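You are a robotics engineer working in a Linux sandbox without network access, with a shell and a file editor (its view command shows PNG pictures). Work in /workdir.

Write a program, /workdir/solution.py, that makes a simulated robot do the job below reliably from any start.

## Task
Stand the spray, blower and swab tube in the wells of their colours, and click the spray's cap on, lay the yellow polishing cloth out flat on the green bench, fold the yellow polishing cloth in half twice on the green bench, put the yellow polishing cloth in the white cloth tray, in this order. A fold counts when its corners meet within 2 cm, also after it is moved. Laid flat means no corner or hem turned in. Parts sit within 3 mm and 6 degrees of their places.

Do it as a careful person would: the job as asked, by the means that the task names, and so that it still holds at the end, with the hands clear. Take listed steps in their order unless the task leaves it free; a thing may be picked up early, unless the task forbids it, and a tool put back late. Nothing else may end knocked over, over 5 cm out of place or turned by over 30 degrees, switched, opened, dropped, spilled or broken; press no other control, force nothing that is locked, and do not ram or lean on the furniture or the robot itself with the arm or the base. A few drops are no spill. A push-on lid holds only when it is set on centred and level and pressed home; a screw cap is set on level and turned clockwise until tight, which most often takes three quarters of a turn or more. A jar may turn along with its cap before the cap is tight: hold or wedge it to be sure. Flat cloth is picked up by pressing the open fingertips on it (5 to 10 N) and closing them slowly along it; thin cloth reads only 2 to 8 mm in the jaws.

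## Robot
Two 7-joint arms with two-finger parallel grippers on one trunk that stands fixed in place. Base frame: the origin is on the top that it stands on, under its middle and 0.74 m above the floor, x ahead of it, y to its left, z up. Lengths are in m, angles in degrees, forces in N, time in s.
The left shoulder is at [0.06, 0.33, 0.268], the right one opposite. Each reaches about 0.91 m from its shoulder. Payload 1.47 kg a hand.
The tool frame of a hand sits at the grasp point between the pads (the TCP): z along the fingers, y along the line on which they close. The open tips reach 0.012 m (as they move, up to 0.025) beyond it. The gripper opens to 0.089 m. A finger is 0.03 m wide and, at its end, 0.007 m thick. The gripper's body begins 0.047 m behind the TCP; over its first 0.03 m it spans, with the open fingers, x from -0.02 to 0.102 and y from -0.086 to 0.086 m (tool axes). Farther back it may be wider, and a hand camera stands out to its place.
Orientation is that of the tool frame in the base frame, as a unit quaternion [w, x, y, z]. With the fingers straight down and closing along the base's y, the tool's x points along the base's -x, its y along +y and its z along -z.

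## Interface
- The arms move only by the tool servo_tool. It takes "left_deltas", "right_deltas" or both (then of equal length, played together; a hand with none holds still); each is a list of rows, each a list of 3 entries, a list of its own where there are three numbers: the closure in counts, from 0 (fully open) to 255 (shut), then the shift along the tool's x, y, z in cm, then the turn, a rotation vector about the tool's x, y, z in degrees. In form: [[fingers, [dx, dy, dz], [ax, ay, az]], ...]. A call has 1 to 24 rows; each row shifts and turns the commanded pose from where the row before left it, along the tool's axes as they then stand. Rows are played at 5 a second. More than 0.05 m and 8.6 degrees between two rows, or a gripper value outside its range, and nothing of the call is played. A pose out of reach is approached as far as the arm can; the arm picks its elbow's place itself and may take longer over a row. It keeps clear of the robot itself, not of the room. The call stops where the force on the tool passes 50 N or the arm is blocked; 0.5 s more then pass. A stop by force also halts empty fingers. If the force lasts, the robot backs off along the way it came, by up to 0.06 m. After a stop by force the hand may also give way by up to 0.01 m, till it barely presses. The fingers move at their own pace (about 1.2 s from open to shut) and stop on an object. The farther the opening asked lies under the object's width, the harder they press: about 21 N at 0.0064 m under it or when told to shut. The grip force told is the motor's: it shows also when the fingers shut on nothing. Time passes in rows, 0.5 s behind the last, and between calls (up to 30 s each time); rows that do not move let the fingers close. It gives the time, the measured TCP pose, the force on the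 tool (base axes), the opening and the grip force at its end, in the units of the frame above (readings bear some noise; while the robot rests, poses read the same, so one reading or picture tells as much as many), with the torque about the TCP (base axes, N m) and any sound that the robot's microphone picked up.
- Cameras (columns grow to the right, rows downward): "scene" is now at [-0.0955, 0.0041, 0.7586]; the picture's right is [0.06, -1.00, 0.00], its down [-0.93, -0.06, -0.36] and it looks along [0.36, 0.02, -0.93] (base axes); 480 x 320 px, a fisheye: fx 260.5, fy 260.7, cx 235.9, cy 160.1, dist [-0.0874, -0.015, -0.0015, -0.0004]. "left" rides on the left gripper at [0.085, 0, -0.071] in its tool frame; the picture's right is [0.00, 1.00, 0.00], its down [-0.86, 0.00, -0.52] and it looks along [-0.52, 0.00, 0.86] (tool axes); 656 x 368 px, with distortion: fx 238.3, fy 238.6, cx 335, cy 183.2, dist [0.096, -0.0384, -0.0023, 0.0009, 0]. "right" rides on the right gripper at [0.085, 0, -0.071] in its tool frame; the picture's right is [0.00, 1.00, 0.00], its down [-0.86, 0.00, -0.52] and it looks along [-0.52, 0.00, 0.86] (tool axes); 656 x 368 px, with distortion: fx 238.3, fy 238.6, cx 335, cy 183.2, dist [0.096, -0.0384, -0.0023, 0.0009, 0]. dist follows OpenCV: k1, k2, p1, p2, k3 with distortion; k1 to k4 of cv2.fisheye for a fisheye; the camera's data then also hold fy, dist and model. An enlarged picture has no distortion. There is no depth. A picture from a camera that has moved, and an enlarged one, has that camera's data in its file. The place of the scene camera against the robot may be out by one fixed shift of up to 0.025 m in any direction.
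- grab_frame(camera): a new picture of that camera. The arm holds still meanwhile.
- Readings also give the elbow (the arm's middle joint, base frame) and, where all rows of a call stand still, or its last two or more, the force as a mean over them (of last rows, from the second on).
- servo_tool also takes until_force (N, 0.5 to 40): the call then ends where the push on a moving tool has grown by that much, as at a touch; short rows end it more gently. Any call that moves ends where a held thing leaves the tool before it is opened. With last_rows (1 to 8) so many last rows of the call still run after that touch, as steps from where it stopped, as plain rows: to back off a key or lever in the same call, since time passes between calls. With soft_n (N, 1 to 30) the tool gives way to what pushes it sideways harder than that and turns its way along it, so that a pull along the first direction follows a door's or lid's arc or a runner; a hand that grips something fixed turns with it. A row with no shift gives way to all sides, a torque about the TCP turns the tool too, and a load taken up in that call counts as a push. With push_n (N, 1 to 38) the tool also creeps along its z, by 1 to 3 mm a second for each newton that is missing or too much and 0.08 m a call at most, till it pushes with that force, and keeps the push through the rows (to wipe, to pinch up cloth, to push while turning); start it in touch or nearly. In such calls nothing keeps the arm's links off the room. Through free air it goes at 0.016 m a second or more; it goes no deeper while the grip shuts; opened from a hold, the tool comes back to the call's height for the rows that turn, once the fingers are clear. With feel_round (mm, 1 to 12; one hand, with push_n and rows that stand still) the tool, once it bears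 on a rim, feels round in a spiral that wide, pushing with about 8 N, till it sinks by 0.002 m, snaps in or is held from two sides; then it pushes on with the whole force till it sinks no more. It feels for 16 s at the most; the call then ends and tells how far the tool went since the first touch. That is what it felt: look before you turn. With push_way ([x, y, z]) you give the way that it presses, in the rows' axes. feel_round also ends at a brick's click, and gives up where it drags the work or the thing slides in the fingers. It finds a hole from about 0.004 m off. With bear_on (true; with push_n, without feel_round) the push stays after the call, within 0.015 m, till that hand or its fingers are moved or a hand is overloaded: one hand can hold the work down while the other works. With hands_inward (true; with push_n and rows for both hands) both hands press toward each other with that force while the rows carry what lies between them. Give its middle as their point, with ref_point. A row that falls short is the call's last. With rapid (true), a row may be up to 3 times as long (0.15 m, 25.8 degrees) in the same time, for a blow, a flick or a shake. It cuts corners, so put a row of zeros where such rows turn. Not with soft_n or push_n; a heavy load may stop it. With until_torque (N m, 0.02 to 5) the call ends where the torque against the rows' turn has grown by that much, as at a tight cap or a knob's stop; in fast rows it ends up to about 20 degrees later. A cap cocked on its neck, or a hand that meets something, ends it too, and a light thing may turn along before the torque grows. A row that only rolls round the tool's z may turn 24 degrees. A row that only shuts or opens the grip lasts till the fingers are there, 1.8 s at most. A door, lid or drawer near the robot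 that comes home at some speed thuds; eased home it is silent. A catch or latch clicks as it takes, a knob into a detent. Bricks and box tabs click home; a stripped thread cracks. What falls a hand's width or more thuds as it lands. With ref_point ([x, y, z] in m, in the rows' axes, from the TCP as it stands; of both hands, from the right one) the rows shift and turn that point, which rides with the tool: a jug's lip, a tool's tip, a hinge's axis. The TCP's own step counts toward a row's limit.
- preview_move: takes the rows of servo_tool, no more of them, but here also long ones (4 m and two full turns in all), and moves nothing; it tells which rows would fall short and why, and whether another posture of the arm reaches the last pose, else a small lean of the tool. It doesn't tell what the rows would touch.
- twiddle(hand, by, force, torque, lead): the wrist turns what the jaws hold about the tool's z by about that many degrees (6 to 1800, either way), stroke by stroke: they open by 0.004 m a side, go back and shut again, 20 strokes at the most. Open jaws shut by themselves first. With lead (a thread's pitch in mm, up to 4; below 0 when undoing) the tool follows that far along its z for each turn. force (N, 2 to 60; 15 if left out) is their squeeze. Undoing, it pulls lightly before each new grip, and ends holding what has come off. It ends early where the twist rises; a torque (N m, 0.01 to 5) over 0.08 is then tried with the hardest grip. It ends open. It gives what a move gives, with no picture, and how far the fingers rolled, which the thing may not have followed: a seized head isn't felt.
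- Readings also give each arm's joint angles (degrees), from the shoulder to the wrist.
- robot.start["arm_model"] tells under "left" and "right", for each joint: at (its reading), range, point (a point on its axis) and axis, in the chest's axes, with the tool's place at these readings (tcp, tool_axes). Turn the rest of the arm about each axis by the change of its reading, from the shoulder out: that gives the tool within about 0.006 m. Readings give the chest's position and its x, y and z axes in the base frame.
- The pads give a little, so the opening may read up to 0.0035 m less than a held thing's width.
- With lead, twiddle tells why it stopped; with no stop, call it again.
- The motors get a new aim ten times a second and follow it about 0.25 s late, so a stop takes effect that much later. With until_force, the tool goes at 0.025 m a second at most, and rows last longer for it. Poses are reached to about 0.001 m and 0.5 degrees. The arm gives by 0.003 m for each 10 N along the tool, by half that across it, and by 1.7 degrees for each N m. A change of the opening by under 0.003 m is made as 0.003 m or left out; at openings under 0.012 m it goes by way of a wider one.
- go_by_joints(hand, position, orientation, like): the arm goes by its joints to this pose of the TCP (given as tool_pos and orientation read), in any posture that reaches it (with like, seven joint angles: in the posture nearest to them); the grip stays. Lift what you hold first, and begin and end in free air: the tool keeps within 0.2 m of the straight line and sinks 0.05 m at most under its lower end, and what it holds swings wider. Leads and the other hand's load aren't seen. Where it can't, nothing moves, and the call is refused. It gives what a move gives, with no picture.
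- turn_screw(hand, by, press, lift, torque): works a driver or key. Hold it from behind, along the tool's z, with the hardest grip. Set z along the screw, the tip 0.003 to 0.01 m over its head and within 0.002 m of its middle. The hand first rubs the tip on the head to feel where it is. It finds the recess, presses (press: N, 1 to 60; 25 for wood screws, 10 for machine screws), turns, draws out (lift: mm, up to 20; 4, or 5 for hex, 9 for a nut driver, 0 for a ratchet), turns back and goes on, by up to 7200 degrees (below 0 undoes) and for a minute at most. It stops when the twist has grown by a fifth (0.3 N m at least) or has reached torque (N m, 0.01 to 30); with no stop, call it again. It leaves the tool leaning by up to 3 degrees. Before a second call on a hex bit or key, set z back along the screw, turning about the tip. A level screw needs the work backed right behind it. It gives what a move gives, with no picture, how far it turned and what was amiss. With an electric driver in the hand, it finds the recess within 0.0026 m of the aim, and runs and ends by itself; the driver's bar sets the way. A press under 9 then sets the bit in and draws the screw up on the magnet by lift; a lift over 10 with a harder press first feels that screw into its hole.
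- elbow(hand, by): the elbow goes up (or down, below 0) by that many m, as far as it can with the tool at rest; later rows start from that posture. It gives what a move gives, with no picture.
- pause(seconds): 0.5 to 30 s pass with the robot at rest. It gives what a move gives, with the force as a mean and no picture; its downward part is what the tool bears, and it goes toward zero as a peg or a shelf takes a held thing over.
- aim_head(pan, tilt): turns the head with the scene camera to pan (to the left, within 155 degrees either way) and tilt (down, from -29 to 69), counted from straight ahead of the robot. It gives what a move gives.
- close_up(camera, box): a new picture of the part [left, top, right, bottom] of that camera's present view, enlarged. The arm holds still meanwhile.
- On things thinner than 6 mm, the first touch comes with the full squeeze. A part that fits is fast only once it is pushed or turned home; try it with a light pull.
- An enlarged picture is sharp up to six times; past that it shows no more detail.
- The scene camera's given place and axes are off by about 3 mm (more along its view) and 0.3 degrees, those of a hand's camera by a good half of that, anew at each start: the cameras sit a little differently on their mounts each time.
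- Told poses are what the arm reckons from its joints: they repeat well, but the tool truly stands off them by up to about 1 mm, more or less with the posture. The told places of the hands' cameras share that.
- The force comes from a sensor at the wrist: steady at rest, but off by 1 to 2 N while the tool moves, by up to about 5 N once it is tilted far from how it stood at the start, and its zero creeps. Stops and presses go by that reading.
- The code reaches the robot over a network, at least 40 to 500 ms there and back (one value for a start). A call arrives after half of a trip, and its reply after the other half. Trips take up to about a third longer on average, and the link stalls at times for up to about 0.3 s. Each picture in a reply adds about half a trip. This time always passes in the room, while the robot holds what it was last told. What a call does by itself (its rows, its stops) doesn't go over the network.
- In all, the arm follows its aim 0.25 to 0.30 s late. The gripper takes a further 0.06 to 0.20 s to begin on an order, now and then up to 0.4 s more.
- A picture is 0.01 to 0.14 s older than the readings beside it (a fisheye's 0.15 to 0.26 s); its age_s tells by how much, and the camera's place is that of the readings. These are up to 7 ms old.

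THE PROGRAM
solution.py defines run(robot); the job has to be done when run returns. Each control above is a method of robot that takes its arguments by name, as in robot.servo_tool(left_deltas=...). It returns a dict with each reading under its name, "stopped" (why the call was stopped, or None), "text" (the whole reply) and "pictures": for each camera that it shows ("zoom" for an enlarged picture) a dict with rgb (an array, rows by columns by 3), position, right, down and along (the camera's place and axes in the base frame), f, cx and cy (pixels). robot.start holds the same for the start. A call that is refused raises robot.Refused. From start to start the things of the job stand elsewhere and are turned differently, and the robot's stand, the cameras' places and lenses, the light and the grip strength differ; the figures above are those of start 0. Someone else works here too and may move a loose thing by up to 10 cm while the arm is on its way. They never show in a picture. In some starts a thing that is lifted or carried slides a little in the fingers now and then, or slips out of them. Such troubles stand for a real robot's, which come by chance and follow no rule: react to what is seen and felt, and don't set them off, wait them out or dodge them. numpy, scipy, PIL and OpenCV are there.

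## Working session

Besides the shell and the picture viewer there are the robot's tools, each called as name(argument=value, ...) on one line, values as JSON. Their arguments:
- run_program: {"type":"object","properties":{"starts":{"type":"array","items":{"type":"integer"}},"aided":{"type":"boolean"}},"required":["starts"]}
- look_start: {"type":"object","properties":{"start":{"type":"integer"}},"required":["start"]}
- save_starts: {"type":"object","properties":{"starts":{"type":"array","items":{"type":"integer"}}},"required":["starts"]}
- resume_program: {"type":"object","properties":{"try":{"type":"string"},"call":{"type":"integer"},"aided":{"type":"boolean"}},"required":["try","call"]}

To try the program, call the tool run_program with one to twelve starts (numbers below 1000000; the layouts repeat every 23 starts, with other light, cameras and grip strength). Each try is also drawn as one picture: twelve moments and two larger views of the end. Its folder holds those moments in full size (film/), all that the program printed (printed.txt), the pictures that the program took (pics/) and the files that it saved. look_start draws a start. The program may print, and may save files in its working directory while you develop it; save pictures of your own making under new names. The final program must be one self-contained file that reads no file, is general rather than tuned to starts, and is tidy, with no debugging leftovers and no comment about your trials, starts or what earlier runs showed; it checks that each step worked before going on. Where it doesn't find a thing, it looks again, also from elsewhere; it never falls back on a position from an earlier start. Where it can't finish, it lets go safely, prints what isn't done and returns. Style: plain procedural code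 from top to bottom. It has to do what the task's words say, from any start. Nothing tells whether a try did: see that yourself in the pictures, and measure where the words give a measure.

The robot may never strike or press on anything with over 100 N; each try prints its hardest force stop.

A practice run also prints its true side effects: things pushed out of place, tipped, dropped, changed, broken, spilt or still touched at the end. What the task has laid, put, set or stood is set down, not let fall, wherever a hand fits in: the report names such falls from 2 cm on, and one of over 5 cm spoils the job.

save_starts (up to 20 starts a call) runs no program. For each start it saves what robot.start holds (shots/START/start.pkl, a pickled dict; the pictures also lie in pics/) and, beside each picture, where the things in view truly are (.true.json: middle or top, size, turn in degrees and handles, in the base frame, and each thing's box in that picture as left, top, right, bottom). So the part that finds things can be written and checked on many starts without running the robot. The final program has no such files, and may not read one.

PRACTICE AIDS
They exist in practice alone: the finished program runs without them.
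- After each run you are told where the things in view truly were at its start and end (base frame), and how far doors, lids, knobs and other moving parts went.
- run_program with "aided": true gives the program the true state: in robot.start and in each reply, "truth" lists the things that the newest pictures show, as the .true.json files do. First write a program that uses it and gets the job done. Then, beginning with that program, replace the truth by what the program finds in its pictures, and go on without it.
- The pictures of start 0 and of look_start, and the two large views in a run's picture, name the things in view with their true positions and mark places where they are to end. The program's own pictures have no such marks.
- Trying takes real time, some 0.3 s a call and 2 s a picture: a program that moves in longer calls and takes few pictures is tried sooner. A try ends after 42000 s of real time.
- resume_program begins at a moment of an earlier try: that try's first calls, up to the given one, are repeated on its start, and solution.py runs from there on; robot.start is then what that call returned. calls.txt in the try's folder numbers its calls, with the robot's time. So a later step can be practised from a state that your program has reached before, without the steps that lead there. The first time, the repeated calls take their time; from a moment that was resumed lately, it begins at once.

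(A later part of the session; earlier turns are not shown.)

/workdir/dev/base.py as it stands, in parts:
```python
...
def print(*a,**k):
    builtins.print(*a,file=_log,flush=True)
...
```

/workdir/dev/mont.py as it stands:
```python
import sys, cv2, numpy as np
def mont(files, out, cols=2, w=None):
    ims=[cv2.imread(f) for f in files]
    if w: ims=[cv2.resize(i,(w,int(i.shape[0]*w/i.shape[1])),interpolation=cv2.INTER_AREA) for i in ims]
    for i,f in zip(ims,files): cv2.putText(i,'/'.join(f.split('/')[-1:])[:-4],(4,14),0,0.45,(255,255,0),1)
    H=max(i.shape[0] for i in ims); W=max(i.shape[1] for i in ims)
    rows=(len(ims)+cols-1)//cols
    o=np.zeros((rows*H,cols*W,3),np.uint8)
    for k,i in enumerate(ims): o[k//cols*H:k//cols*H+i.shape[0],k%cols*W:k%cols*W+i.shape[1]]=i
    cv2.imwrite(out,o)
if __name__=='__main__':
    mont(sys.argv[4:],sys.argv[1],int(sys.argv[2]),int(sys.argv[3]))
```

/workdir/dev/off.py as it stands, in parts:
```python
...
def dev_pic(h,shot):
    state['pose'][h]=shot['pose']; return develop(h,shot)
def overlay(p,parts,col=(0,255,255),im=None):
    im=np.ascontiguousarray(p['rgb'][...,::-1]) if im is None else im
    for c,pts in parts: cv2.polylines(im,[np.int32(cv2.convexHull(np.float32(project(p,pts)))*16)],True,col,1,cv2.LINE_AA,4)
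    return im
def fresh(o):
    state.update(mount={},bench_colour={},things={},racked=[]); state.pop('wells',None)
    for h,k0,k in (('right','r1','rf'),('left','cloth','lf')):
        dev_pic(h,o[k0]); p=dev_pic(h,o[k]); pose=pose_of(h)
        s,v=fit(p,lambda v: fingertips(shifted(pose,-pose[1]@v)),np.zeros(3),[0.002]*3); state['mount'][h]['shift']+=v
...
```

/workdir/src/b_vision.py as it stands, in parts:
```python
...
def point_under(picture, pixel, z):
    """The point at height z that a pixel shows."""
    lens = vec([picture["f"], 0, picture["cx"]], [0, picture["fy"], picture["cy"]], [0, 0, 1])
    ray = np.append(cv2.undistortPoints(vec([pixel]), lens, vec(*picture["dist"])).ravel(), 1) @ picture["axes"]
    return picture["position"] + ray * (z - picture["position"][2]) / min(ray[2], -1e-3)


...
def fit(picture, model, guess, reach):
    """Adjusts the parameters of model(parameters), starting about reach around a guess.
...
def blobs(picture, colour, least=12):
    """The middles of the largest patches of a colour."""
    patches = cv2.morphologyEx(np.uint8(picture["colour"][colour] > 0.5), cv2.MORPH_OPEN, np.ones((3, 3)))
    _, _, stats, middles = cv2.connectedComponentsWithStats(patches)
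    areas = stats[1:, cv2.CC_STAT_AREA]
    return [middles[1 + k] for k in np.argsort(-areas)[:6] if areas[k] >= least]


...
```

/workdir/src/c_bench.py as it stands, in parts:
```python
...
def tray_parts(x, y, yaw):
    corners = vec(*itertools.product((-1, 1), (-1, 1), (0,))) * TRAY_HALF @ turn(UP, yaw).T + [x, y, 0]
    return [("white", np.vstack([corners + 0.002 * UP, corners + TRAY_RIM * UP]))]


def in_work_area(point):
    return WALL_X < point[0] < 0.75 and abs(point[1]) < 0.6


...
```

```bash
cd /workdir; cat src/d_items.py; cat dev/devlib.py dev/e12.py dev/off.py dev/build.sh
```

```text
# ---------------------------------------------------------------- standing things in the rack

PAD = 0.01             # from the TCP to the middle of the pads
CAP_SEAT = 0.086       # the height of the cap's foot on the spray


def clearance(hand, poses, width, posts, load=()):
    """The least gap on the way through poses, below 0 where it is out of easy reach.

    load is a list of spheres (x, y, z, radius) in the tool frame."""
    least, before = 1.0, None
    way = [between(a, b, share) for a, b in zip(poses, poses[1:])
           for share in np.arange(0, 1, 1 / (1 + int(max(norm(b[0] - a[0]) / 0.025, turn_between(a, b) / 12))))]
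    for pose in poses[-1:] + way[::-1]:
        easy = posture(hand, pose)
        if easy is None or least <= 0 or (before is not None and np.abs(easy[0] - before).max() > 45):
            return -1.0
        spheres = hand_spheres(pose, width)
        carried = [(*(pose[0] + pose[1] @ sphere[:3]), sphere[3]) for sphere in load]
        least = min(least, gap_to_posts(np.vstack([spheres, *carried]), posts),
                    (spheres[:, 2] - spheres[:, 3]).min() + 0.015,
                    gap_to_posts(vec([*easy[2], 0.055]), robot_posts()))
        before = easy[0]
    return least


def grip_pose(name, place, yaw, tilt):
    axes = downward(yaw, tilt)
    pads = place[0] + THINGS[name]["grip"] * place[1]
    lowest = 0.0165 * np.cos(np.radians(tilt)) + 0.015 * abs(np.sin(np.radians(tilt)))
    pads[2] = max(pads[2], floor_at(pads) + lowest + 0.002)
    return pads - PAD * axes[:, 2], axes


def backed_off(pose, distance):
    return shifted(pose, -distance * pose[1][:, 2])


def raised(pose, z):
    return at_height(pose[0], max(z, pose[0][2])), pose[1]


def approach(grip):
    """The poses from travel height down to a grip."""
    return [raised(backed_off(grip, 0.12), TRAVEL_Z), shifted(backed_off(grip, 0.045), 0.03 * UP),
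            backed_off(grip, 0.025), grip]


def in_tool(pose, place):
    return (place[0] - pose[0]) @ pose[1], place[1] @ pose[1]


def from_tool(pose, held):
    return pose[0] + pose[1] @ held[0], pose[1] @ held[1]


def upright_pose(held, foot, yaw):
    """The hand's pose in which the held thing stands upright on foot."""
    axes = downward(yaw, np.degrees(np.arctan2(held[1][0], -held[1][2])))
    return foot - axes @ held[0], axes


def load_spheres(name, held):
    thing = THINGS[name]
    heights = np.arange(0.008, thing["height"], 0.012)
    radii = [next(radius for top, radius in thing["bulk"] if top >= height) for height in heights]
    return [(*(held[0] + max(height, 0.7 * radius) * held[1]), radius) for height, radius in zip(heights, radii)]


def goal_of(name):
    """Where a thing's foot belongs, and the height of its foot just before it goes in."""
    if name == "cap":
        foot = state["things"]["spray"][0]
        return foot + CAP_SEAT * UP, foot[2] + THINGS["spray"]["height"] + 0.022
    return state["wells"][WELL_OF[name]], WELL_RIM + 0.022


def carry_route(hand, name, held, start, yaw, posts):
    """The lowest clear way from a grip to the pose over the goal, or None."""
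    foot, height = goal_of(name)
    over = upright_pose(held, at_height(foot, height), yaw)
    for lift in (0.0, 0.025, 0.05, 0.09, 0.12):
        z = over[0][2] - height + WELL_RIM + 0.022 + lift
        first, last = raised(shifted(start, 0.03 * UP), z), raised(over, z)
        for bow in (0, 0.05, 0.1):
            middle = between(first, last, 0.5)
            middle = shifted(middle, bow * unit(at_height(middle[0] - shoulder(hand), 0)))
            route = [first, raised(middle, last[0][2] - (0.03 if name == "cap" else 0)), last, over]
            if clearance(hand, route, THINGS[name]["width"], posts, load_spheres(name, held)) > 0.008:
                return route
    return None


def plan_transfer(hand, name):
    """The easiest grip on a thing from which it can be stood on its goal, and the hand's yaw there."""
    place, width, posts = state["things"][name], THINGS[name]["width"], bench_posts(but=name)
    yaws = range(-180, 180, 15)
    choices = []

    def cost(poses, opening):
        gap = clearance(hand, poses, opening, posts)
        if gap < 0.003:
            return np.inf
        joints = posture(hand, poses[-1])[0]
        return max(0.02 - gap, 0) / 0.008 + (joints[4] / 60) ** 2 + (joints[6] / 130) ** 2 + ramp(joints[3], 160, 177)

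    for tilt in (0, -10, -20, -30, -40, -48, 12):
        if len(choices) > 20 and sorted(choices)[20][0] < abs(tilt) / 25 + 0.5:
            continue
        held = in_tool(grip_pose(name, place, 0, tilt), place)
        picks = [(cost(approach(grip_pose(name, place, yaw, tilt)), width + 0.026), yaw) for yaw in yaws]
        puts = [(cost(approach(upright_pose(held, goal_of(name)[0], yaw)), width + 0.012), yaw) for yaw in yaws]
        choices += [(abs(tilt) / 25 + a + b + abs(wrap(pick - put)) / 180, tilt, pick, put)
                    for a, pick in picks for b, put in puts if a + b < np.inf]
    for _, tilt, pick, put in sorted(choices)[:60]:
        grip = grip_pose(name, place, pick, tilt)
        if carry_route(hand, name, in_tool(grip, place), grip, put, posts):
            return pick, tilt, put
    return None


def rise(hand):
    """Takes a hand up to travel height."""
    pose = pose_of(hand)
    if pose[0][2] < TRAVEL_Z - 0.01:
        glide({hand: approach(pose)[2]}, {hand: approach(pose)[1]}, {hand: approach(pose)[0]})


def thing_points(name, place):
    return np.vstack([points for _, points in thing_parts(name, *place)])


def is_holding(hand, name):
    return abs(reading(hand, "width") - THINGS[name]["width"]) < 0.007


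def pick_up(hand, name):
    """Grips a thing, looking at it again on the way. Returns the yaw for its goal, or None if it was missed."""
    plan, place = plan_transfer(hand, name), state["things"][name]
    if plan is None:
        raise Trouble(f"there is no room to grip the {name}")
    yaw, tilt, goal_yaw = plan
    way = approach(grip_pose(name, place, yaw, tilt))
    swing(hand, way[0])
    state["opening"][hand] = THINGS[name]["width"] + 0.026
    for pose in way[:2]:
        move({hand: pose})
        seen = spot_things(photograph(hand))
        if name not in seen and pose is way[1]:
            rise(hand)
            search_for(name)
            return None
        now = state["things"][name]
        if norm(now[0] - place[0]) > 0.008 or clearance(hand, way, state["opening"][hand], bench_posts(name)) < 0:
            return None
    score, place = fit_standing(without_others(close_up(hand, thing_points(name, now)), name), name, now[0], 0.003)
    if score < 0.3 or norm(place[0] - now[0]) > 0.005:
        return None
    way = approach(grip_pose(name, place, yaw, tilt))
    move({hand: way[2]}, step=0.02)
    if glide({hand: way[3]}, step=0.005, until_force=5):
        return None
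    set_opening([hand], 0)
    state["held"] = in_tool(way[3], place)
    return goal_yaw if is_holding(hand, name) else None


def measure_hold(hand, name):
    """Measures how a thing sits in the fingers. Returns the picture."""
    foot, axis = state["held"]
    pads = foot + THINGS[name]["grip"] * axis
    others = [] if name != "cap" else thing_points("spray", state["things"]["spray"])
    picture = close_up(hand, [*thing_points(name, from_tool(pose_of(hand), state["held"])), *others], 30)
    pose = pose_of(hand)

    def hold(v):
        way = turn([0, 1, 0], v[2]) @ axis
        return vec(pads[0] + v[0], 0, pads[2] + v[1]) - THINGS[name]["grip"] * way, way
    score, found = max((fit(picture, lambda v: thing_parts(name, *from_tool(pose, hold(v))), [0, 0, 0], reach)
                        for reach in ([0.002, 0.002, 2], [0.008, 0.008, 8])), key=lambda found: found[0])
    if score < 0.25:
        return None
    state["held"] = hold(found)
    return picture


def lower_onto(hand, name, foot, yaw, free):
    """Lowers the held thing toward foot, feeling for a touch from the height free on.

    Returns how far over foot it came to rest."""
    def pose(z):
        return {hand: upright_pose(state["held"], at_height(foot, z), yaw)}
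    move(pose(goal_of(name)[1]), pose(free), step=0.01)
    if not glide(pose(foot[2] + 0.006), step=0.005, until_force=4):
        glide(pose(foot[2] - 0.005), step=0.0015, until_force=4)
    return from_tool(pose_of(hand), state["held"])[0][2] - foot[2]


def put_in_place(hand, name, yaw):
    """Carries the held thing to its goal and sets it there. Returns whether it got there."""
    route = carry_route(hand, name, state["held"], pose_of(hand), yaw, bench_posts(but=name))
    if route is None:
        return False
    stopped = glide({hand: route[0]}, step=0.015) or glide(*({hand: pose} for pose in route[1:]), step=0.025)
    for _ in range(3):
        picture = None if stopped or not is_holding(hand, name) else measure_hold(hand, name)
        if picture is None:
            return False
        if name == "cap":
            score, place = fit_standing(picture, "spray", state["things"]["spray"][0], 0.002)
            if score > 0.25:
                state["things"]["spray"] = place
        foot, height = goal_of(name)
        short = lower_onto(hand, name, foot, yaw, height - 0.016)
        if short < (0.009 if name == "cap" else 0.004):
            return True
        stopped = glide({hand: upright_pose(state["held"], at_height(foot, height), yaw)}, step=0.015)
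    return False


# ======== dev only
import builtins, pickle, time
np.set_printoptions(precision=4,suppress=True,linewidth=170)
_log=open('log.txt','w'); _t0=time.time(); _n=[0]; TRUTH={}
def log(*a):
    builtins.print(f"[{_n[0]} {state.get('readings',{}).get('clock',0):.0f}s {time.time()-_t0:.0f}r]",*a,file=_log,flush=True)
def note_truth(r):
    for t in r.get('truth') or []:
        if 'centre' in t: TRUTH[t['name']]=t
        elif t['name']=='green bench': TRUTH['bench']=t
_command=command
def command(name,**kw):
    r=_command(name,**kw); _n[0]+=1; note_truth(r)
    if r.get('stopped'): log('STOP',name,r['stopped'][:150])
    return r
def boot(robot):
    state.update(robot=robot,pose={},mount={},bench_colour={},things={},done=[],wells=None,tray=None); note_truth(robot.start)
    if 'left_tool_pos' not in robot.start: command('pause',seconds=0.5)
    else: take_readings(robot.start)
    state['opening']={h:(0 if reading(h,'width')<0.01 else min(OPEN,reading(h,'width'))) for h in HANDS}
def show(tag,h):
    log(tag,h,reading(h,'tool_pos'),'F',reading(h,'wrist_force'),'w',reading(h,'width'),reading(h,'finger_force'),'J',reading(h,'joint angles'))
def cloth_truth(): return TRUTH.get('yellow polishing cloth')
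def cinfo(tag):
    c=cloth_truth()
    if not c: return None
    k=np.array(c['own_corners']); log(tag,'open',c['lies_open'],'top',c['top_z'],k.tolist(),'sides',norm(k-np.roll(k,-1,0)).round(3)); return k
NAMES={'spray':'cleaner spray','blower':'dust blower','swab tube':'swab tube','cap':'spray cap'}
def short(v):
    if isinstance(v,dict): return '{..}'
    if isinstance(v,np.ndarray): return str(v.round(4).tolist()) if v.size<=4 else '[]'
    if isinstance(v,(tuple,list)): return '('+','.join(short(x) for x in v[:5])+')'
    if isinstance(v,(float,np.floating)): return f'{v:.4g}'
    return str(v)
def trace(*names):
    for n in names:
        def wrapper(*a,_f=globals()[n],_n=n,**k):
            r=_f(*a,**k); log(_n,short(a),'->',short(r)); return r
        globals()[n]=wrapper
def true_place(name):
    t=TRUTH.get(NAMES[name]); return None if t is None else (t['centre'],t['tilt'])
trace('plan_transfer','pick_up','lower_onto','put_in_place','spot_things','search_for')
def run(robot):
    boot(robot); h='right'
    swing('left',(vec(0.40,0.40,0.28),downward(10,0)))
    survey_bench()
    swing(h,(state['wells']['red']+[0.09,0,0.19],downward(10,-10))); w=find_wells(close_up(h,[p for c in state['wells'] for _,p in well_parts(c,state['wells'][c])],20)); state['wells']=w or state['wells']; log(w,state['tray'])
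    for name in THINGS:
        for attempt in range(3):
            rise(h); yaw=pick_up(h,name)
            if yaw is not None: break
            set_opening([h],OPEN)
        else: return
        show('held',h); log('held',short(state['held']),true_place(name),short(from_tool(pose_of(h),state['held'])))
        ok=put_in_place(h,name,yaw); log('held',short(state['held'])); show('put',h)
        if not ok: photograph(h); log(true_place(name)); return
        if name=='cap':
            r=command('servo_tool',right_deltas=[[255,[0,0,0],[0,0,0]]]*8,push_n=30,push_way=(-UP@pose_of(h)[1]).tolist()); log(r['text'][-700:],list(r)); log(short(from_tool(pose_of(h),state['held'])))
        set_opening([h],THINGS[name]['width']+0.014); rise(h); photograph(h); log('true',true_place(name),short(goal_of(name)[0]))
        state['things'][name]=(goal_of(name)[0],UP); state['done'].append(name)
# offline helpers: load the sources and saved pictures
import sys,glob,pickle,time,os; sys.path.insert(0,'/workdir/dev')
import vis
from vis import plane,hcat,vcat
for _f in sorted(glob.glob('/workdir/src/[a-y]_*.py')): exec(compile(open(_f).read(),_f,'exec'))
np.set_printoptions(precision=4,suppress=True,linewidth=200)
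state.update(pose={},bench_colour={},mount={},opening={h:OPEN for h in HANDS})
def dev_pic(h,shot):
    state['pose'][h]=shot['pose']; return develop(h,shot)
def overlay(p,parts,col=(0,255,255),im=None):
    im=np.ascontiguousarray(p['rgb'][...,::-1]) if im is None else im
    for c,pts in parts: cv2.polylines(im,[np.int32(cv2.convexHull(np.float32(project(p,pts)))*16)],True,col,1,cv2.LINE_AA,4)
    return im
def fresh(o):
    state.update(mount={},bench_colour={},things={},racked=[]); state.pop('wells',None)
    for h,k0,k in (('right','r1','rf'),('left','cloth','lf')):
        dev_pic(h,o[k0]); p=dev_pic(h,o[k]); pose=pose_of(h)
        s,v=fit(p,lambda v: fingertips(shifted(pose,-pose[1]@v)),np.zeros(3),[0.002]*3); state['mount'][h]['shift']+=v
NAMES={'spray':'cleaner spray','blower':'dust blower','swab tube':'swab tube','cap':'spray cap'}
def crop(im,p,pts,size=330):
    uv=project(p,pts); c=(uv.min(0)+uv.max(0))/2; h=np.ptp(uv,axis=0).max()/2+8
    M=np.array([[size/2/h,0,size/2-c[0]*size/2/h],[0,size/2/h,size/2-c[1]*size/2/h]])
    out=cv2.warpAffine(im,M,(size,size),flags=cv2.INTER_CUBIC); return out,M
def pic(p,parts):
    out,M=crop(np.ascontiguousarray(p['rgb'][...,::-1]),p,np.vstack([x[1] for x in parts]))
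    for c,pts in parts:
        uv=project(p,pts)@M[:,:2].T+M[:,2]; cv2.polylines(out,[np.int32(cv2.convexHull(np.float32(uv))*16)],True,(0,255,255),1,cv2.LINE_AA,4)
    return out
cd /workdir; cat src/[a-y]_*.py dev/devlib.py "$@" > solution.py; python3 -m py_compile solution.py
```

```bash
cd /workdir; ls runs | tail -20; cat runs/017_start1/log.txt | cut -c1-260; ls runs/017_start1 runs/017_start1/pics | head -60; cat runs/017_start1/calls.txt | cut -c1-170 | tail -22
```

```text
012_start10
013_start10
014_start10
015_start0
016_start1
016_start12
016_start16
016_start17
016_start18
016_start19
016_start2
016_start21
016_start22
016_start6
016_start7
016_start9
017_start0
017_start1
017_start12
017_start7
[15 24s 23r] spot_things ({..}) -> (spray,blower)
[15 24s 23r] spot_things ({..}) -> (spray,blower,swab tube,cap)
[15 24s 24r] spot_things ({..}) -> (spray,blower,swab tube,cap)
[15 24s 25r] spot_things ({..}) -> (spray,blower,cap)
[15 24s 26r] spot_things ({..}) -> (spray,blower,cap)
[15 24s 26r] spot_things ({..}) -> (spray,blower,swab tube,cap)
[17 31s 31r] {'green': array([ 0.2421, -0.0754,  0.006 ]), 'red': array([ 0.2416, -0.136 ,  0.006 ]), 'blue': array([ 0.2413, -0.1997,  0.006 ])} [ 0.4298 -0.1698 -0.2494]
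[18 33s 32r] plan_transfer (right,spray) -> (15,-20,15)
[21 36s 36r] spot_things ({..}) -> (spray,blower)
[23 38s 38r] spot_things ({..}) -> (spray,blower)
[27 44s 43r] pick_up (right,spray) -> 15
[27 44s 43r] held right [0.2782, -0.3613, 0.0775] F [-0.4, 0.9, 0.2] w 0.0336 27.5 J [-1.1, -17.6, -1.9, 160.9, -7.8, 56.1, -12.2]
[27 44s 43r] held ([0.0233, -0.0, 0.0739],[-0.342, 0.0, -0.9397]) ([0.274, -0.362, 0.055], 0) ([0.2751, -0.3621, 0.0001],[-0.0023, -0.0014, 1.0])
[33 55s 54r] STOP servo_tool stopped in row 7 (right hand): the force on the tool changed by as much as was asked; the commanded pose now lies on the row's line, as far along as t
[33 55s 54r] lower_onto (right,spray,[0.2413, -0.1997, 0.006],15,0.0395) -> -0.001052
[33 55s 54r] put_in_place (right,spray,15) -> True
[33 55s 54r] held ([0.0266, 0.0, 0.073],[-0.3776, 0.0, -0.926])
[33 55s 54r] put right [0.244, -0.1986, 0.0826] F [-0.3, 1.0, 0.5] w 0.0336 28.3 J [14.8, -15.6, 16.2, 157.5, 11.3, 59.5, 7.0]
[36 58s 57r] true ([0.239, -0.2, 0.06], 0) [0.2413, -0.1997, 0.006]
[36 58s 58r] plan_transfer (right,blower) -> (60,-30,60)
[39 62s 61r] spot_things ({..}) -> (blower)
[41 63s 63r] spot_things ({..}) -> (blower)
[45 69s 68r] pick_up (right,blower) -> 60
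[45 69s 68r] held right [0.1202, -0.221, 0.1023] F [-0.3, 1.0, 0.2] w 0.0152 27.9 J [58.0, -33.1, 3.0, 168.2, 1.6, 74.6, -0.6]
[45 69s 68r] held ([0.047, -0.0, 0.0914],[-0.5, 0.0, -0.866]) ([0.118, -0.224, 0.063], 1) ([0.1185, -0.225, -0.0004],[-0.0077, -0.0032, 1.0])
[46 71s 69r] STOP servo_tool stopped in row 4 (right hand): the held thing left the tool; the commanded pose is now the measured one
[46 71s 69r] put_in_place (right,blower,60) -> False
[46 71s 69r] held ([0.047, -0.0, 0.0914],[-0.5, 0.0, -0.866])
[46 71s 69r] put right [0.1214, -0.2204, 0.1584] F [-0.8, 1.2, 0.0] w 0.0 18.1 J [58.7, -40.8, 1.8, 162.4, 0.9, 87.8, -0.4]
[47 71s 70r] ([0.167, -0.158, 0.022], 91)
runs/017_start1:
calls.txt
film
film.png
log.txt
pics
printed.txt
solution.py

runs/017_start1/pics:
000_left.json
000_left.png
000_right.json
000_right.png
000_scene.json
000_scene.png
004_right.json
004_right.png
005_zoom.json
005_zoom.png
006_right.json
006_right.png
008_right.json
008_right.png
011_right.json
011_right.png
013_right.json
013_right.png
016_right.json
016_right.png
018_right.json
018_right.png
021_zoom.json
021_zoom.png
026_right.json
026_right.png
028_right.json
028_right.png
029_zoom.json
029_zoom.png
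037_zoom.json
037_zoom.png
044_right.json
044_right.png
048_right.json
048_right.png
050_right.json
050_right.png
051_zoom.json
051_zoom.png
058_right.json
058_right.png
26 42.1 s servo_tool
27 44.5 s servo_tool
28 46.2 s servo_tool
29 48.8 s servo_tool
30 49.0 s close_up
31 50.5 s servo_tool
32 52.5 s servo_tool
33 54.6 s servo_tool
34 56.0 s servo_tool
35 57.9 s servo_tool
36 58.1 s grab_frame
37 60.4 s go_by_joints
38 61.9 s servo_tool
39 62.1 s grab_frame
40 63.4 s servo_tool
41 63.6 s grab_frame
42 64.0 s close_up
43 65.5 s servo_tool
44 67.5 s servo_tool
45 69.2 s servo_tool
46 70.6 s servo_tool
47 70.8 s grab_frame
```

```bash
cd /workdir; python3 dev/mont.py /tmp/m.png 2 656 runs/017_start1/pics/{051_zoom,058_right,037_zoom,044_right}.png; cat runs/017_start1/printed.txt | tail -5
```

```text
(no output)
```

View /tmp/m.png

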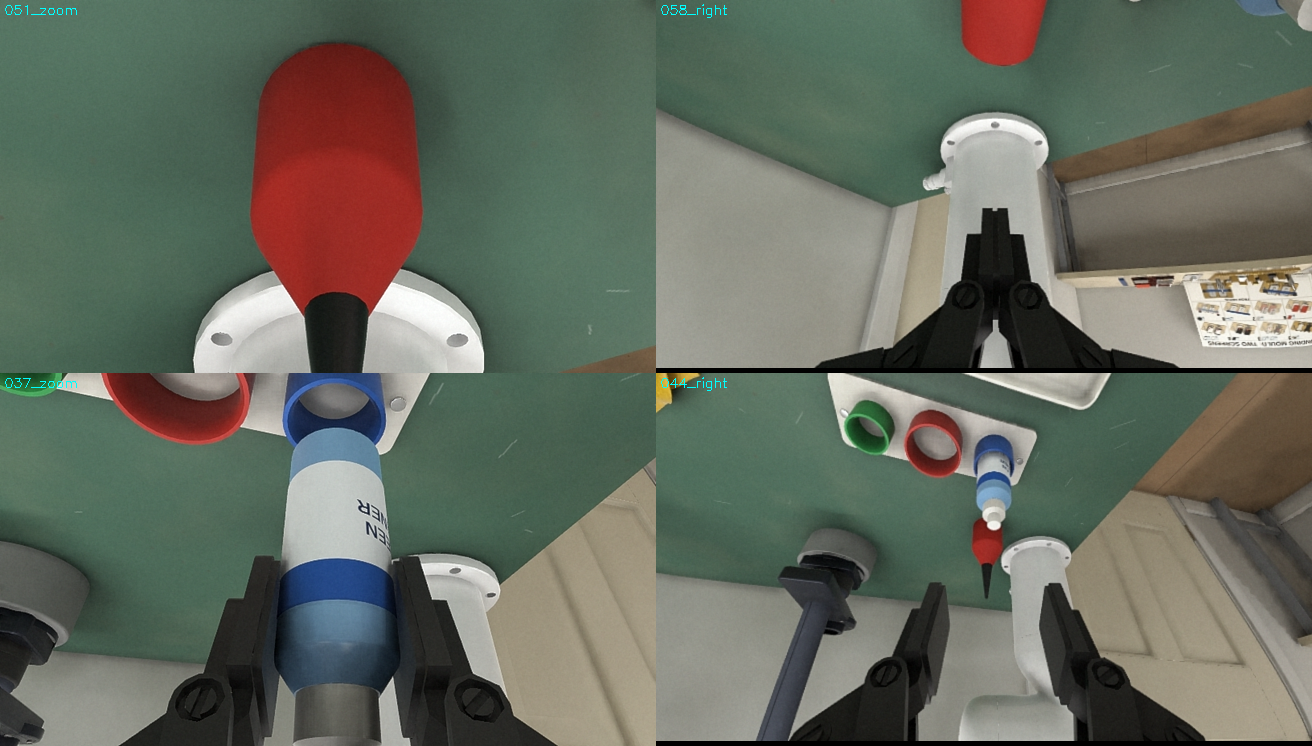

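```bash
cd /workdir; for s in 0 7; do grep -v spot_things runs/017_start$s/log.txt | cut -c1-210 | sed 's/the force on the tool changed.*/touch/'; echo; done
```

```text
[17 28s 30r] {'green': array([ 0.2411, -0.076 ,  0.006 ]), 'red': array([ 0.241 , -0.1367,  0.006 ]), 'blue': array([ 0.2411, -0.2005,  0.006 ])} [  0.431   -0.1712 180.1053]
[18 31s 32r] plan_transfer (right,spray) -> (15,-30,15)
[27 41s 42r] pick_up (right,spray) -> 15
[27 41s 42r] held right [0.1925, -0.2984, 0.0764] F [0.0, -0.5, -0.3] w 0.0336 21.6 J [13.8, -24.7, 0.4, 167.9, -0.3, 66.5, -0.3]
[27 41s 42r] held ([0.034, 0.0, 0.0689],[-0.5, 0.0, -0.866]) ([0.187, -0.3, 0.055], 0) ([0.1881, -0.2998, -0.0003],[-0.0059, 0.0013, 1.0])
[32 48s 50r] STOP servo_tool stopped in row 4 (right hand): touch
[32 48s 50r] lower_onto (right,spray,[0.2411, -0.2005, 0.006],15,0.0395) -> 0.02409
[37 54s 58r] STOP servo_tool stopped in row 7 (right hand): touch
[37 54s 58r] lower_onto (right,spray,[0.2411, -0.2005, 0.006],15,0.0395) -> -0.001032
[37 54s 58r] put_in_place (right,spray,15) -> True
[37 54s 58r] held ([0.0308, 0.0, 0.0704],[-0.4591, 0.0, -0.8884])
[37 54s 58r] put right [0.2463, -0.1985, 0.0817] F [-0.4, -0.4, -0.3] w 0.0336 21.0 J [20.3, -9.7, 9.1, 153.3, 8.8, 63.1, 8.2]
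[40 57s 61r] true ([0.241, -0.2, 0.06], 0) [0.2411, -0.2005, 0.006]
[40 57s 61r] plan_transfer (right,blower) -> (30,0,30)
[49 67s 71r] pick_up (right,blower) -> 30
[49 67s 71r] held right [0.3689, -0.3327, 0.1034] F [0.2, 0.0, 0.0] w 0.0147 21.6 J [0.1, -19.3, -0.6, 159.1, -0.4, 40.3, -30.1]
[49 67s 71r] held ([0.0, 0.0, 0.104],[0.0, 0.0, -1.0]) ([0.369, -0.332, 0.063], 1) ([0.3687, -0.3328, -0.0006],[0.0019, 0.0005, 1.0])
[55 78s 82r] STOP servo_tool stopped in row 8 (right hand): touch
[55 78s 82r] lower_onto (right,blower,[0.241, -0.1367, 0.006],30,0.0395) -> -0.002092
[55 78s 82r] put_in_place (right,blower,30) -> True
[55 78s 82r] held ([-0.0013, 0.0, 0.105],[0.0725, 0.0, -0.9974])
[55 78s 82r] put right [0.2358, -0.1397, 0.1087] F [0.0, 0.0, 0.1] w 0.0147 21.1 J [26.3, -39.5, 26.8, 170.4, 22.2, 44.0, 2.0]
[57 81s 85r] STOP servo_tool stopped in row 4 (right hand): the arm was blocked (upper arm on something outside); the commanded pose is now the measured one
[58 81s 86r] true ([0.24, -0.137, 0.068], 0) [0.241, -0.1367, 0.006]
[59 83s 87r] STOP servo_tool stopped in row 5 (right hand): the arm was blocked (upper arm on something outside); the commanded pose is now the measured one
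[59 83s 87r] plan_transfer (right,swab tube) -> (45,0,75)
[68 93s 97r] pick_up (right,swab tube) -> 75
[68 93s 97r] held right [0.4411, -0.3221, 0.0797] F [0.2, 0.0, -0.2] w 0.0292 20.8 J [2.1, -1.4, -0.8, 146.3, -0.5, 35.2, -43.6]
[68 93s 97r] held ([0.0, 0.0, 0.08],[0.0, 0.0, -1.0]) ([0.441, -0.323, 0.045], 0) ([0.441, -0.3227, -0.0003],[0.0014, 0.0071, 1.0])
[74 103s 109r] STOP servo_tool stopped in row 6 (right hand): touch
[74 103s 109r] lower_onto (right,swab tube,[0.2411, -0.076, 0.006],75,0.0395) -> 0.001712
[74 103s 109r] put_in_place (right,swab tube,75) -> True
[74 103s 109r] held ([-0.0006, 0.0, 0.08],[0.0032, 0.0, -1.0])
[74 103s 109r] put right [0.2413, -0.0753, 0.0877] F [-1.0, 0.4, -0.5] w 0.0292 20.7 J [30.3, -17.3, 26.0, 159.2, 12.9, 37.1, -29.8]
[77 106s 112r] true ([0.24, -0.075, 0.05], 0) [0.2411, -0.076, 0.006]
[77 106s 112r] plan_transfer (right,cap) -> (0,-20,0)
[86 117s 122r] pick_up (right,cap) -> 0
[86 117s 122r] held right [0.2529, -0.3086, 0.0338] F [0.2, -0.3, -0.4] w 0.0269 20.8 J [4.0, -12.7, 1.1, 166.6, 2.4, 46.0, 3.0]
[86 117s 122r] held ([0.0082, 0.0, 0.0326],[-0.342, 0.0, -0.9397]) ([0.25, -0.309, 0.015], 0) ([0.2495, -0.3087, 0.0004],[0.0006, 0.0039, 1.0])
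[91 125s 133r] STOP servo_tool stopped in row 5 (right hand): touch
[91 125s 133r] lower_onto (right,cap,[0.2423, -0.2004, 0.092],0,0.122) -> 0.01095
[95 129s 139r] STOP servo_tool stopped in row 5 (right hand): touch
[95 129s 139r] lower_onto (right,cap,[0.242, -0.2005, 0.092],0,0.122) -> 0.01036
[99 134s 146r] STOP servo_tool stopped in row 5 (right hand): touch
[99 134s 146r] lower_onto (right,cap,[0.242, -0.2004, 0.092],0,0.122) -> 0.01176
[100 135s 147r] put_in_place (right,cap,0) -> False
[100 135s 147r] held ([0.0072, 0.0, 0.0333],[-0.2041, 0.0, -0.979])
[100 135s 147r] put right [0.241, -0.2012, 0.1723] F [0.3, -0.2, -0.5] w 0.0269 21.2 J [15.5, -40.7, 13.1, 158.6, 14.1, 72.8, 19.3]
[101 135s 148r] ([0.241, -0.201, 0.154], 6)

[9 18s 17r] {'green': array([ 0.1908, -0.174 ,  0.006 ]), 'red': array([ 0.1909, -0.235 ,  0.006 ]), 'blue': array([ 0.191 , -0.2989,  0.006 ])} [  0.3795  -0.2703 180.0334]
[10 20s 19r] plan_transfer (right,spray) -> (0,-30,0)
[19 34s 32r] pick_up (right,spray) -> 0
[19 34s 32r] held right [0.2257, -0.388, 0.0763] F [-0.2, 0.7, 0.7] w 0.0334 27.8 J [-10.3, -15.9, -1.8, 161.0, -7.2, 64.8, -7.2]
[19 34s 32r] held ([0.034, 0.0, 0.0689],[-0.5, 0.0, -0.866]) ([0.221, -0.388, 0.055], 0) ([0.2205, -0.3881, -0.0003],[0.0028, 0.0014, 1.0])
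[24 42s 41r] STOP servo_tool stopped in row 4 (right hand): touch
[24 42s 41r] lower_onto (right,spray,[0.191, -0.2989, 0.006],0,0.0395) -> 0.02353
[29 51s 51r] STOP servo_tool stopped in row 7 (right hand): touch
[29 51s 51r] lower_onto (right,spray,[0.191, -0.2989, 0.006],0,0.0395) -> -0.0002825
[29 51s 51r] put_in_place (right,spray,0) -> True
[29 51s 51r] held ([0.0338, 0.0, 0.068],[-0.4852, 0.0, -0.8744])
[29 51s 51r] put right [0.1941, -0.2992, 0.0816] F [-0.2, 0.4, 0.5] w 0.0334 27.7 J [0.3, -27.3, 7.8, 168.2, 7.3, 67.8, 1.7]
[32 54s 54r] true ([0.19, -0.299, 0.06], 0) [0.191, -0.2989, 0.006]
[32 54s 55r] plan_transfer (right,blower) -> (15,-30,15)
[41 68s 65r] pick_up (right,blower) -> 15
[41 68s 65r] held right [0.3222, -0.4332, 0.1036] F [0.1, 0.9, 0.3] w 0.0152 28.1 J [-7.3, -2.6, -4.4, 142.0, -13.9, 68.3, -18.6]
[41 68s 65r] held ([0.047, -0.0, 0.0914],[-0.5, 0.0, -0.866]) ([0.318, -0.434, 0.063], 0) ([0.3178, -0.4339, 0.0009],[-0.0045, -0.0056, 1.0])
[47 79s 78r] STOP servo_tool stopped in row 4 (right hand): touch
[47 79s 78r] lower_onto (right,blower,[0.1909, -0.235, 0.006],15,0.0395) -> 0.002699
[47 79s 78r] put_in_place (right,blower,15) -> True
[47 79s 78r] held ([0.0473, 0.0, 0.0888],[-0.5448, 0.0, -0.8386])
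[47 79s 78r] put right [0.1993, -0.2329, 0.1089] F [-0.2, 0.3, 0.8] w 0.0152 27.7 J [9.9, -20.4, 17.0, 157.9, 11.2, 75.1, 3.2]
[50 82s 81r] true ([0.189, -0.237, 0.068], 0) [0.1909, -0.235, 0.006]
[50 82s 81r] plan_transfer (right,swab tube) -> (30,-20,75)
[59 98s 93r] pick_up (right,swab tube) -> 75
[59 98s 93r] held right [0.4128, -0.4244, 0.0791] F [0.3, 0.6, 0.2] w 0.0289 28.0 J [-5.4, 6.2, -3.1, 135.3, -14.6, 55.4, -28.4]
[59 98s 93r] held ([0.0239, 0.0, 0.0758],[-0.342, 0.0, -0.9397]) ([0.41, -0.426, 0.045], 0) ([0.4096, -0.426, -0.0003],[0.003, -0.0012, 1.0])
[64 108s 106r] STOP servo_tool stopped in row 6 (right hand): touch
[64 108s 106r] lower_onto (right,swab tube,[0.1908, -0.174, 0.006],75,0.0395) -> 0.01345
[68 114s 113r] STOP servo_tool stopped in row 5 (right hand): touch
[68 114s 113r] lower_onto (right,swab tube,[0.1908, -0.174, 0.006],75,0.0395) -> 0.01863
[73 121s 122r] STOP servo_tool stopped in row 3 (right hand): touch
[73 121s 122r] lower_onto (right,swab tube,[0.1908, -0.174, 0.006],75,0.0395) -> 0.005629
[74 123s 123r] put_in_place (right,swab tube,75) -> False
[74 123s 123r] held ([0.0308, 0.0, 0.0792],[-0.5401, 0.0, -0.8416])
[74 123s 123r] put right [0.1947, -0.1581, 0.139] F [0.3, 1.5, -0.6] w 0.0289 27.8 J [28.3, -16.6, 31.2, 147.6, -1.4, 78.3, -18.0]
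[75 123s 124r] ([0.192, -0.168, 0.107], 13)
```

```bash
cd /workdir; cat > /tmp/t.py <<'E'
exec(open('/workdir/dev/off.py').read())
ims=[]
for s in (1,2,6,7,9,12,16,17,18,19,21,22):
    o=pickle.load(open(f'runs/016_start{s}/out.pkl','rb')); fresh(o)
    row=[s]
    for k in ('r1','r2','r3'):
        p=dev_pic('right',o[k])
        fits=[fit(p, lambda v: tray_parts(*v), [*g[:2], yaw], [0.02, 0.02, 8]) for g in (point_under(p, px, 0.015) for px in blobs(p, "white", 3000)) if in_work_area(g) for yaw in (0,45,90,135)]
        b=max(fits,key=lambda f:f[0],default=(0,np.zeros(3))); row.append((round(b[0],2),b[1].round(3).tolist()))
        if s in (12,1) and k!='r3': ims.append(overlay(p,tray_parts(*b[1]))); ims.append(cv2.cvtColor(np.uint8(p['colour']['white']*255),cv2.COLOR_GRAY2BGR))
    print(*row)
cv2.imwrite('/tmp/m.png',cv2.resize(np.vstack([np.hstack(ims[i:i+4]) for i in (0,4)]),None,fx=.55,fy=.55,interpolation=cv2.INTER_AREA))
E
python3 /tmp/t.py
```

```text
1 (np.float32(0.85), [0.43, -0.17, 179.63]) (np.float32(0.41), [0.349, -0.192, 89.963]) (np.float32(0.38), [0.291, -0.189, 9.751])
2 (np.float32(0.75), [0.43, -0.219, 180.032]) (np.float32(0.58), [0.328, -0.218, 180.0]) (np.float32(0.37), [0.291, -0.232, 9.71])
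6 (np.float32(0.71), [0.431, -0.22, 0.104]) (np.float32(0.4), [0.347, -0.239, 89.936]) (np.float32(0.39), [0.292, -0.235, 9.6])
7 (np.float32(0.81), [0.38, -0.271, 179.992]) (np.float32(0.66), [0.329, -0.269, 179.375]) (np.float32(0.39), [0.242, -0.285, 9.764])
9 (np.float32(0.73), [0.378, -0.22, 0.101]) (np.float32(0.65), [0.331, -0.217, 179.837]) (np.float32(0.37), [0.24, -0.231, 9.766])
12 (np.float32(0.55), [0.429, -0.17, -0.091]) (np.float32(0.53), [0.331, -0.17, 180.154]) (np.float32(0.34), [0.288, -0.179, 189.862])
16 (np.float32(0.68), [0.43, -0.22, 180.087]) (np.float32(0.43), [0.35, -0.2, 89.902]) (np.float32(0.38), [0.293, -0.235, 9.685])
17 (np.float32(0.7), [0.428, -0.22, -0.096]) (np.float32(0.38), [0.349, -0.239, 89.4]) (np.float32(0.39), [0.291, -0.237, 189.878])
18 (np.float32(0.8), [0.429, -0.269, 180.036]) (np.float32(0.28), [0.33, -0.269, 179.664]) (np.float32(0.37), [0.29, -0.281, 9.792])
19 (np.float32(0.76), [0.429, -0.17, -0.122]) (np.float32(0.4), [0.35, -0.189, 90.082]) (np.float32(0.4), [0.293, -0.186, 9.79])
21 (np.float32(0.75), [0.429, -0.222, 179.845]) (np.float32(0.57), [0.328, -0.222, 180.011]) (np.float32(0.39), [0.29, -0.237, 9.417])
22 (np.float32(0.73), [0.43, -0.221, 0.0]) (np.float32(0.39), [0.352, -0.24, 89.814]) (np.float32(0.38), [0.297, -0.235, 189.743])
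```

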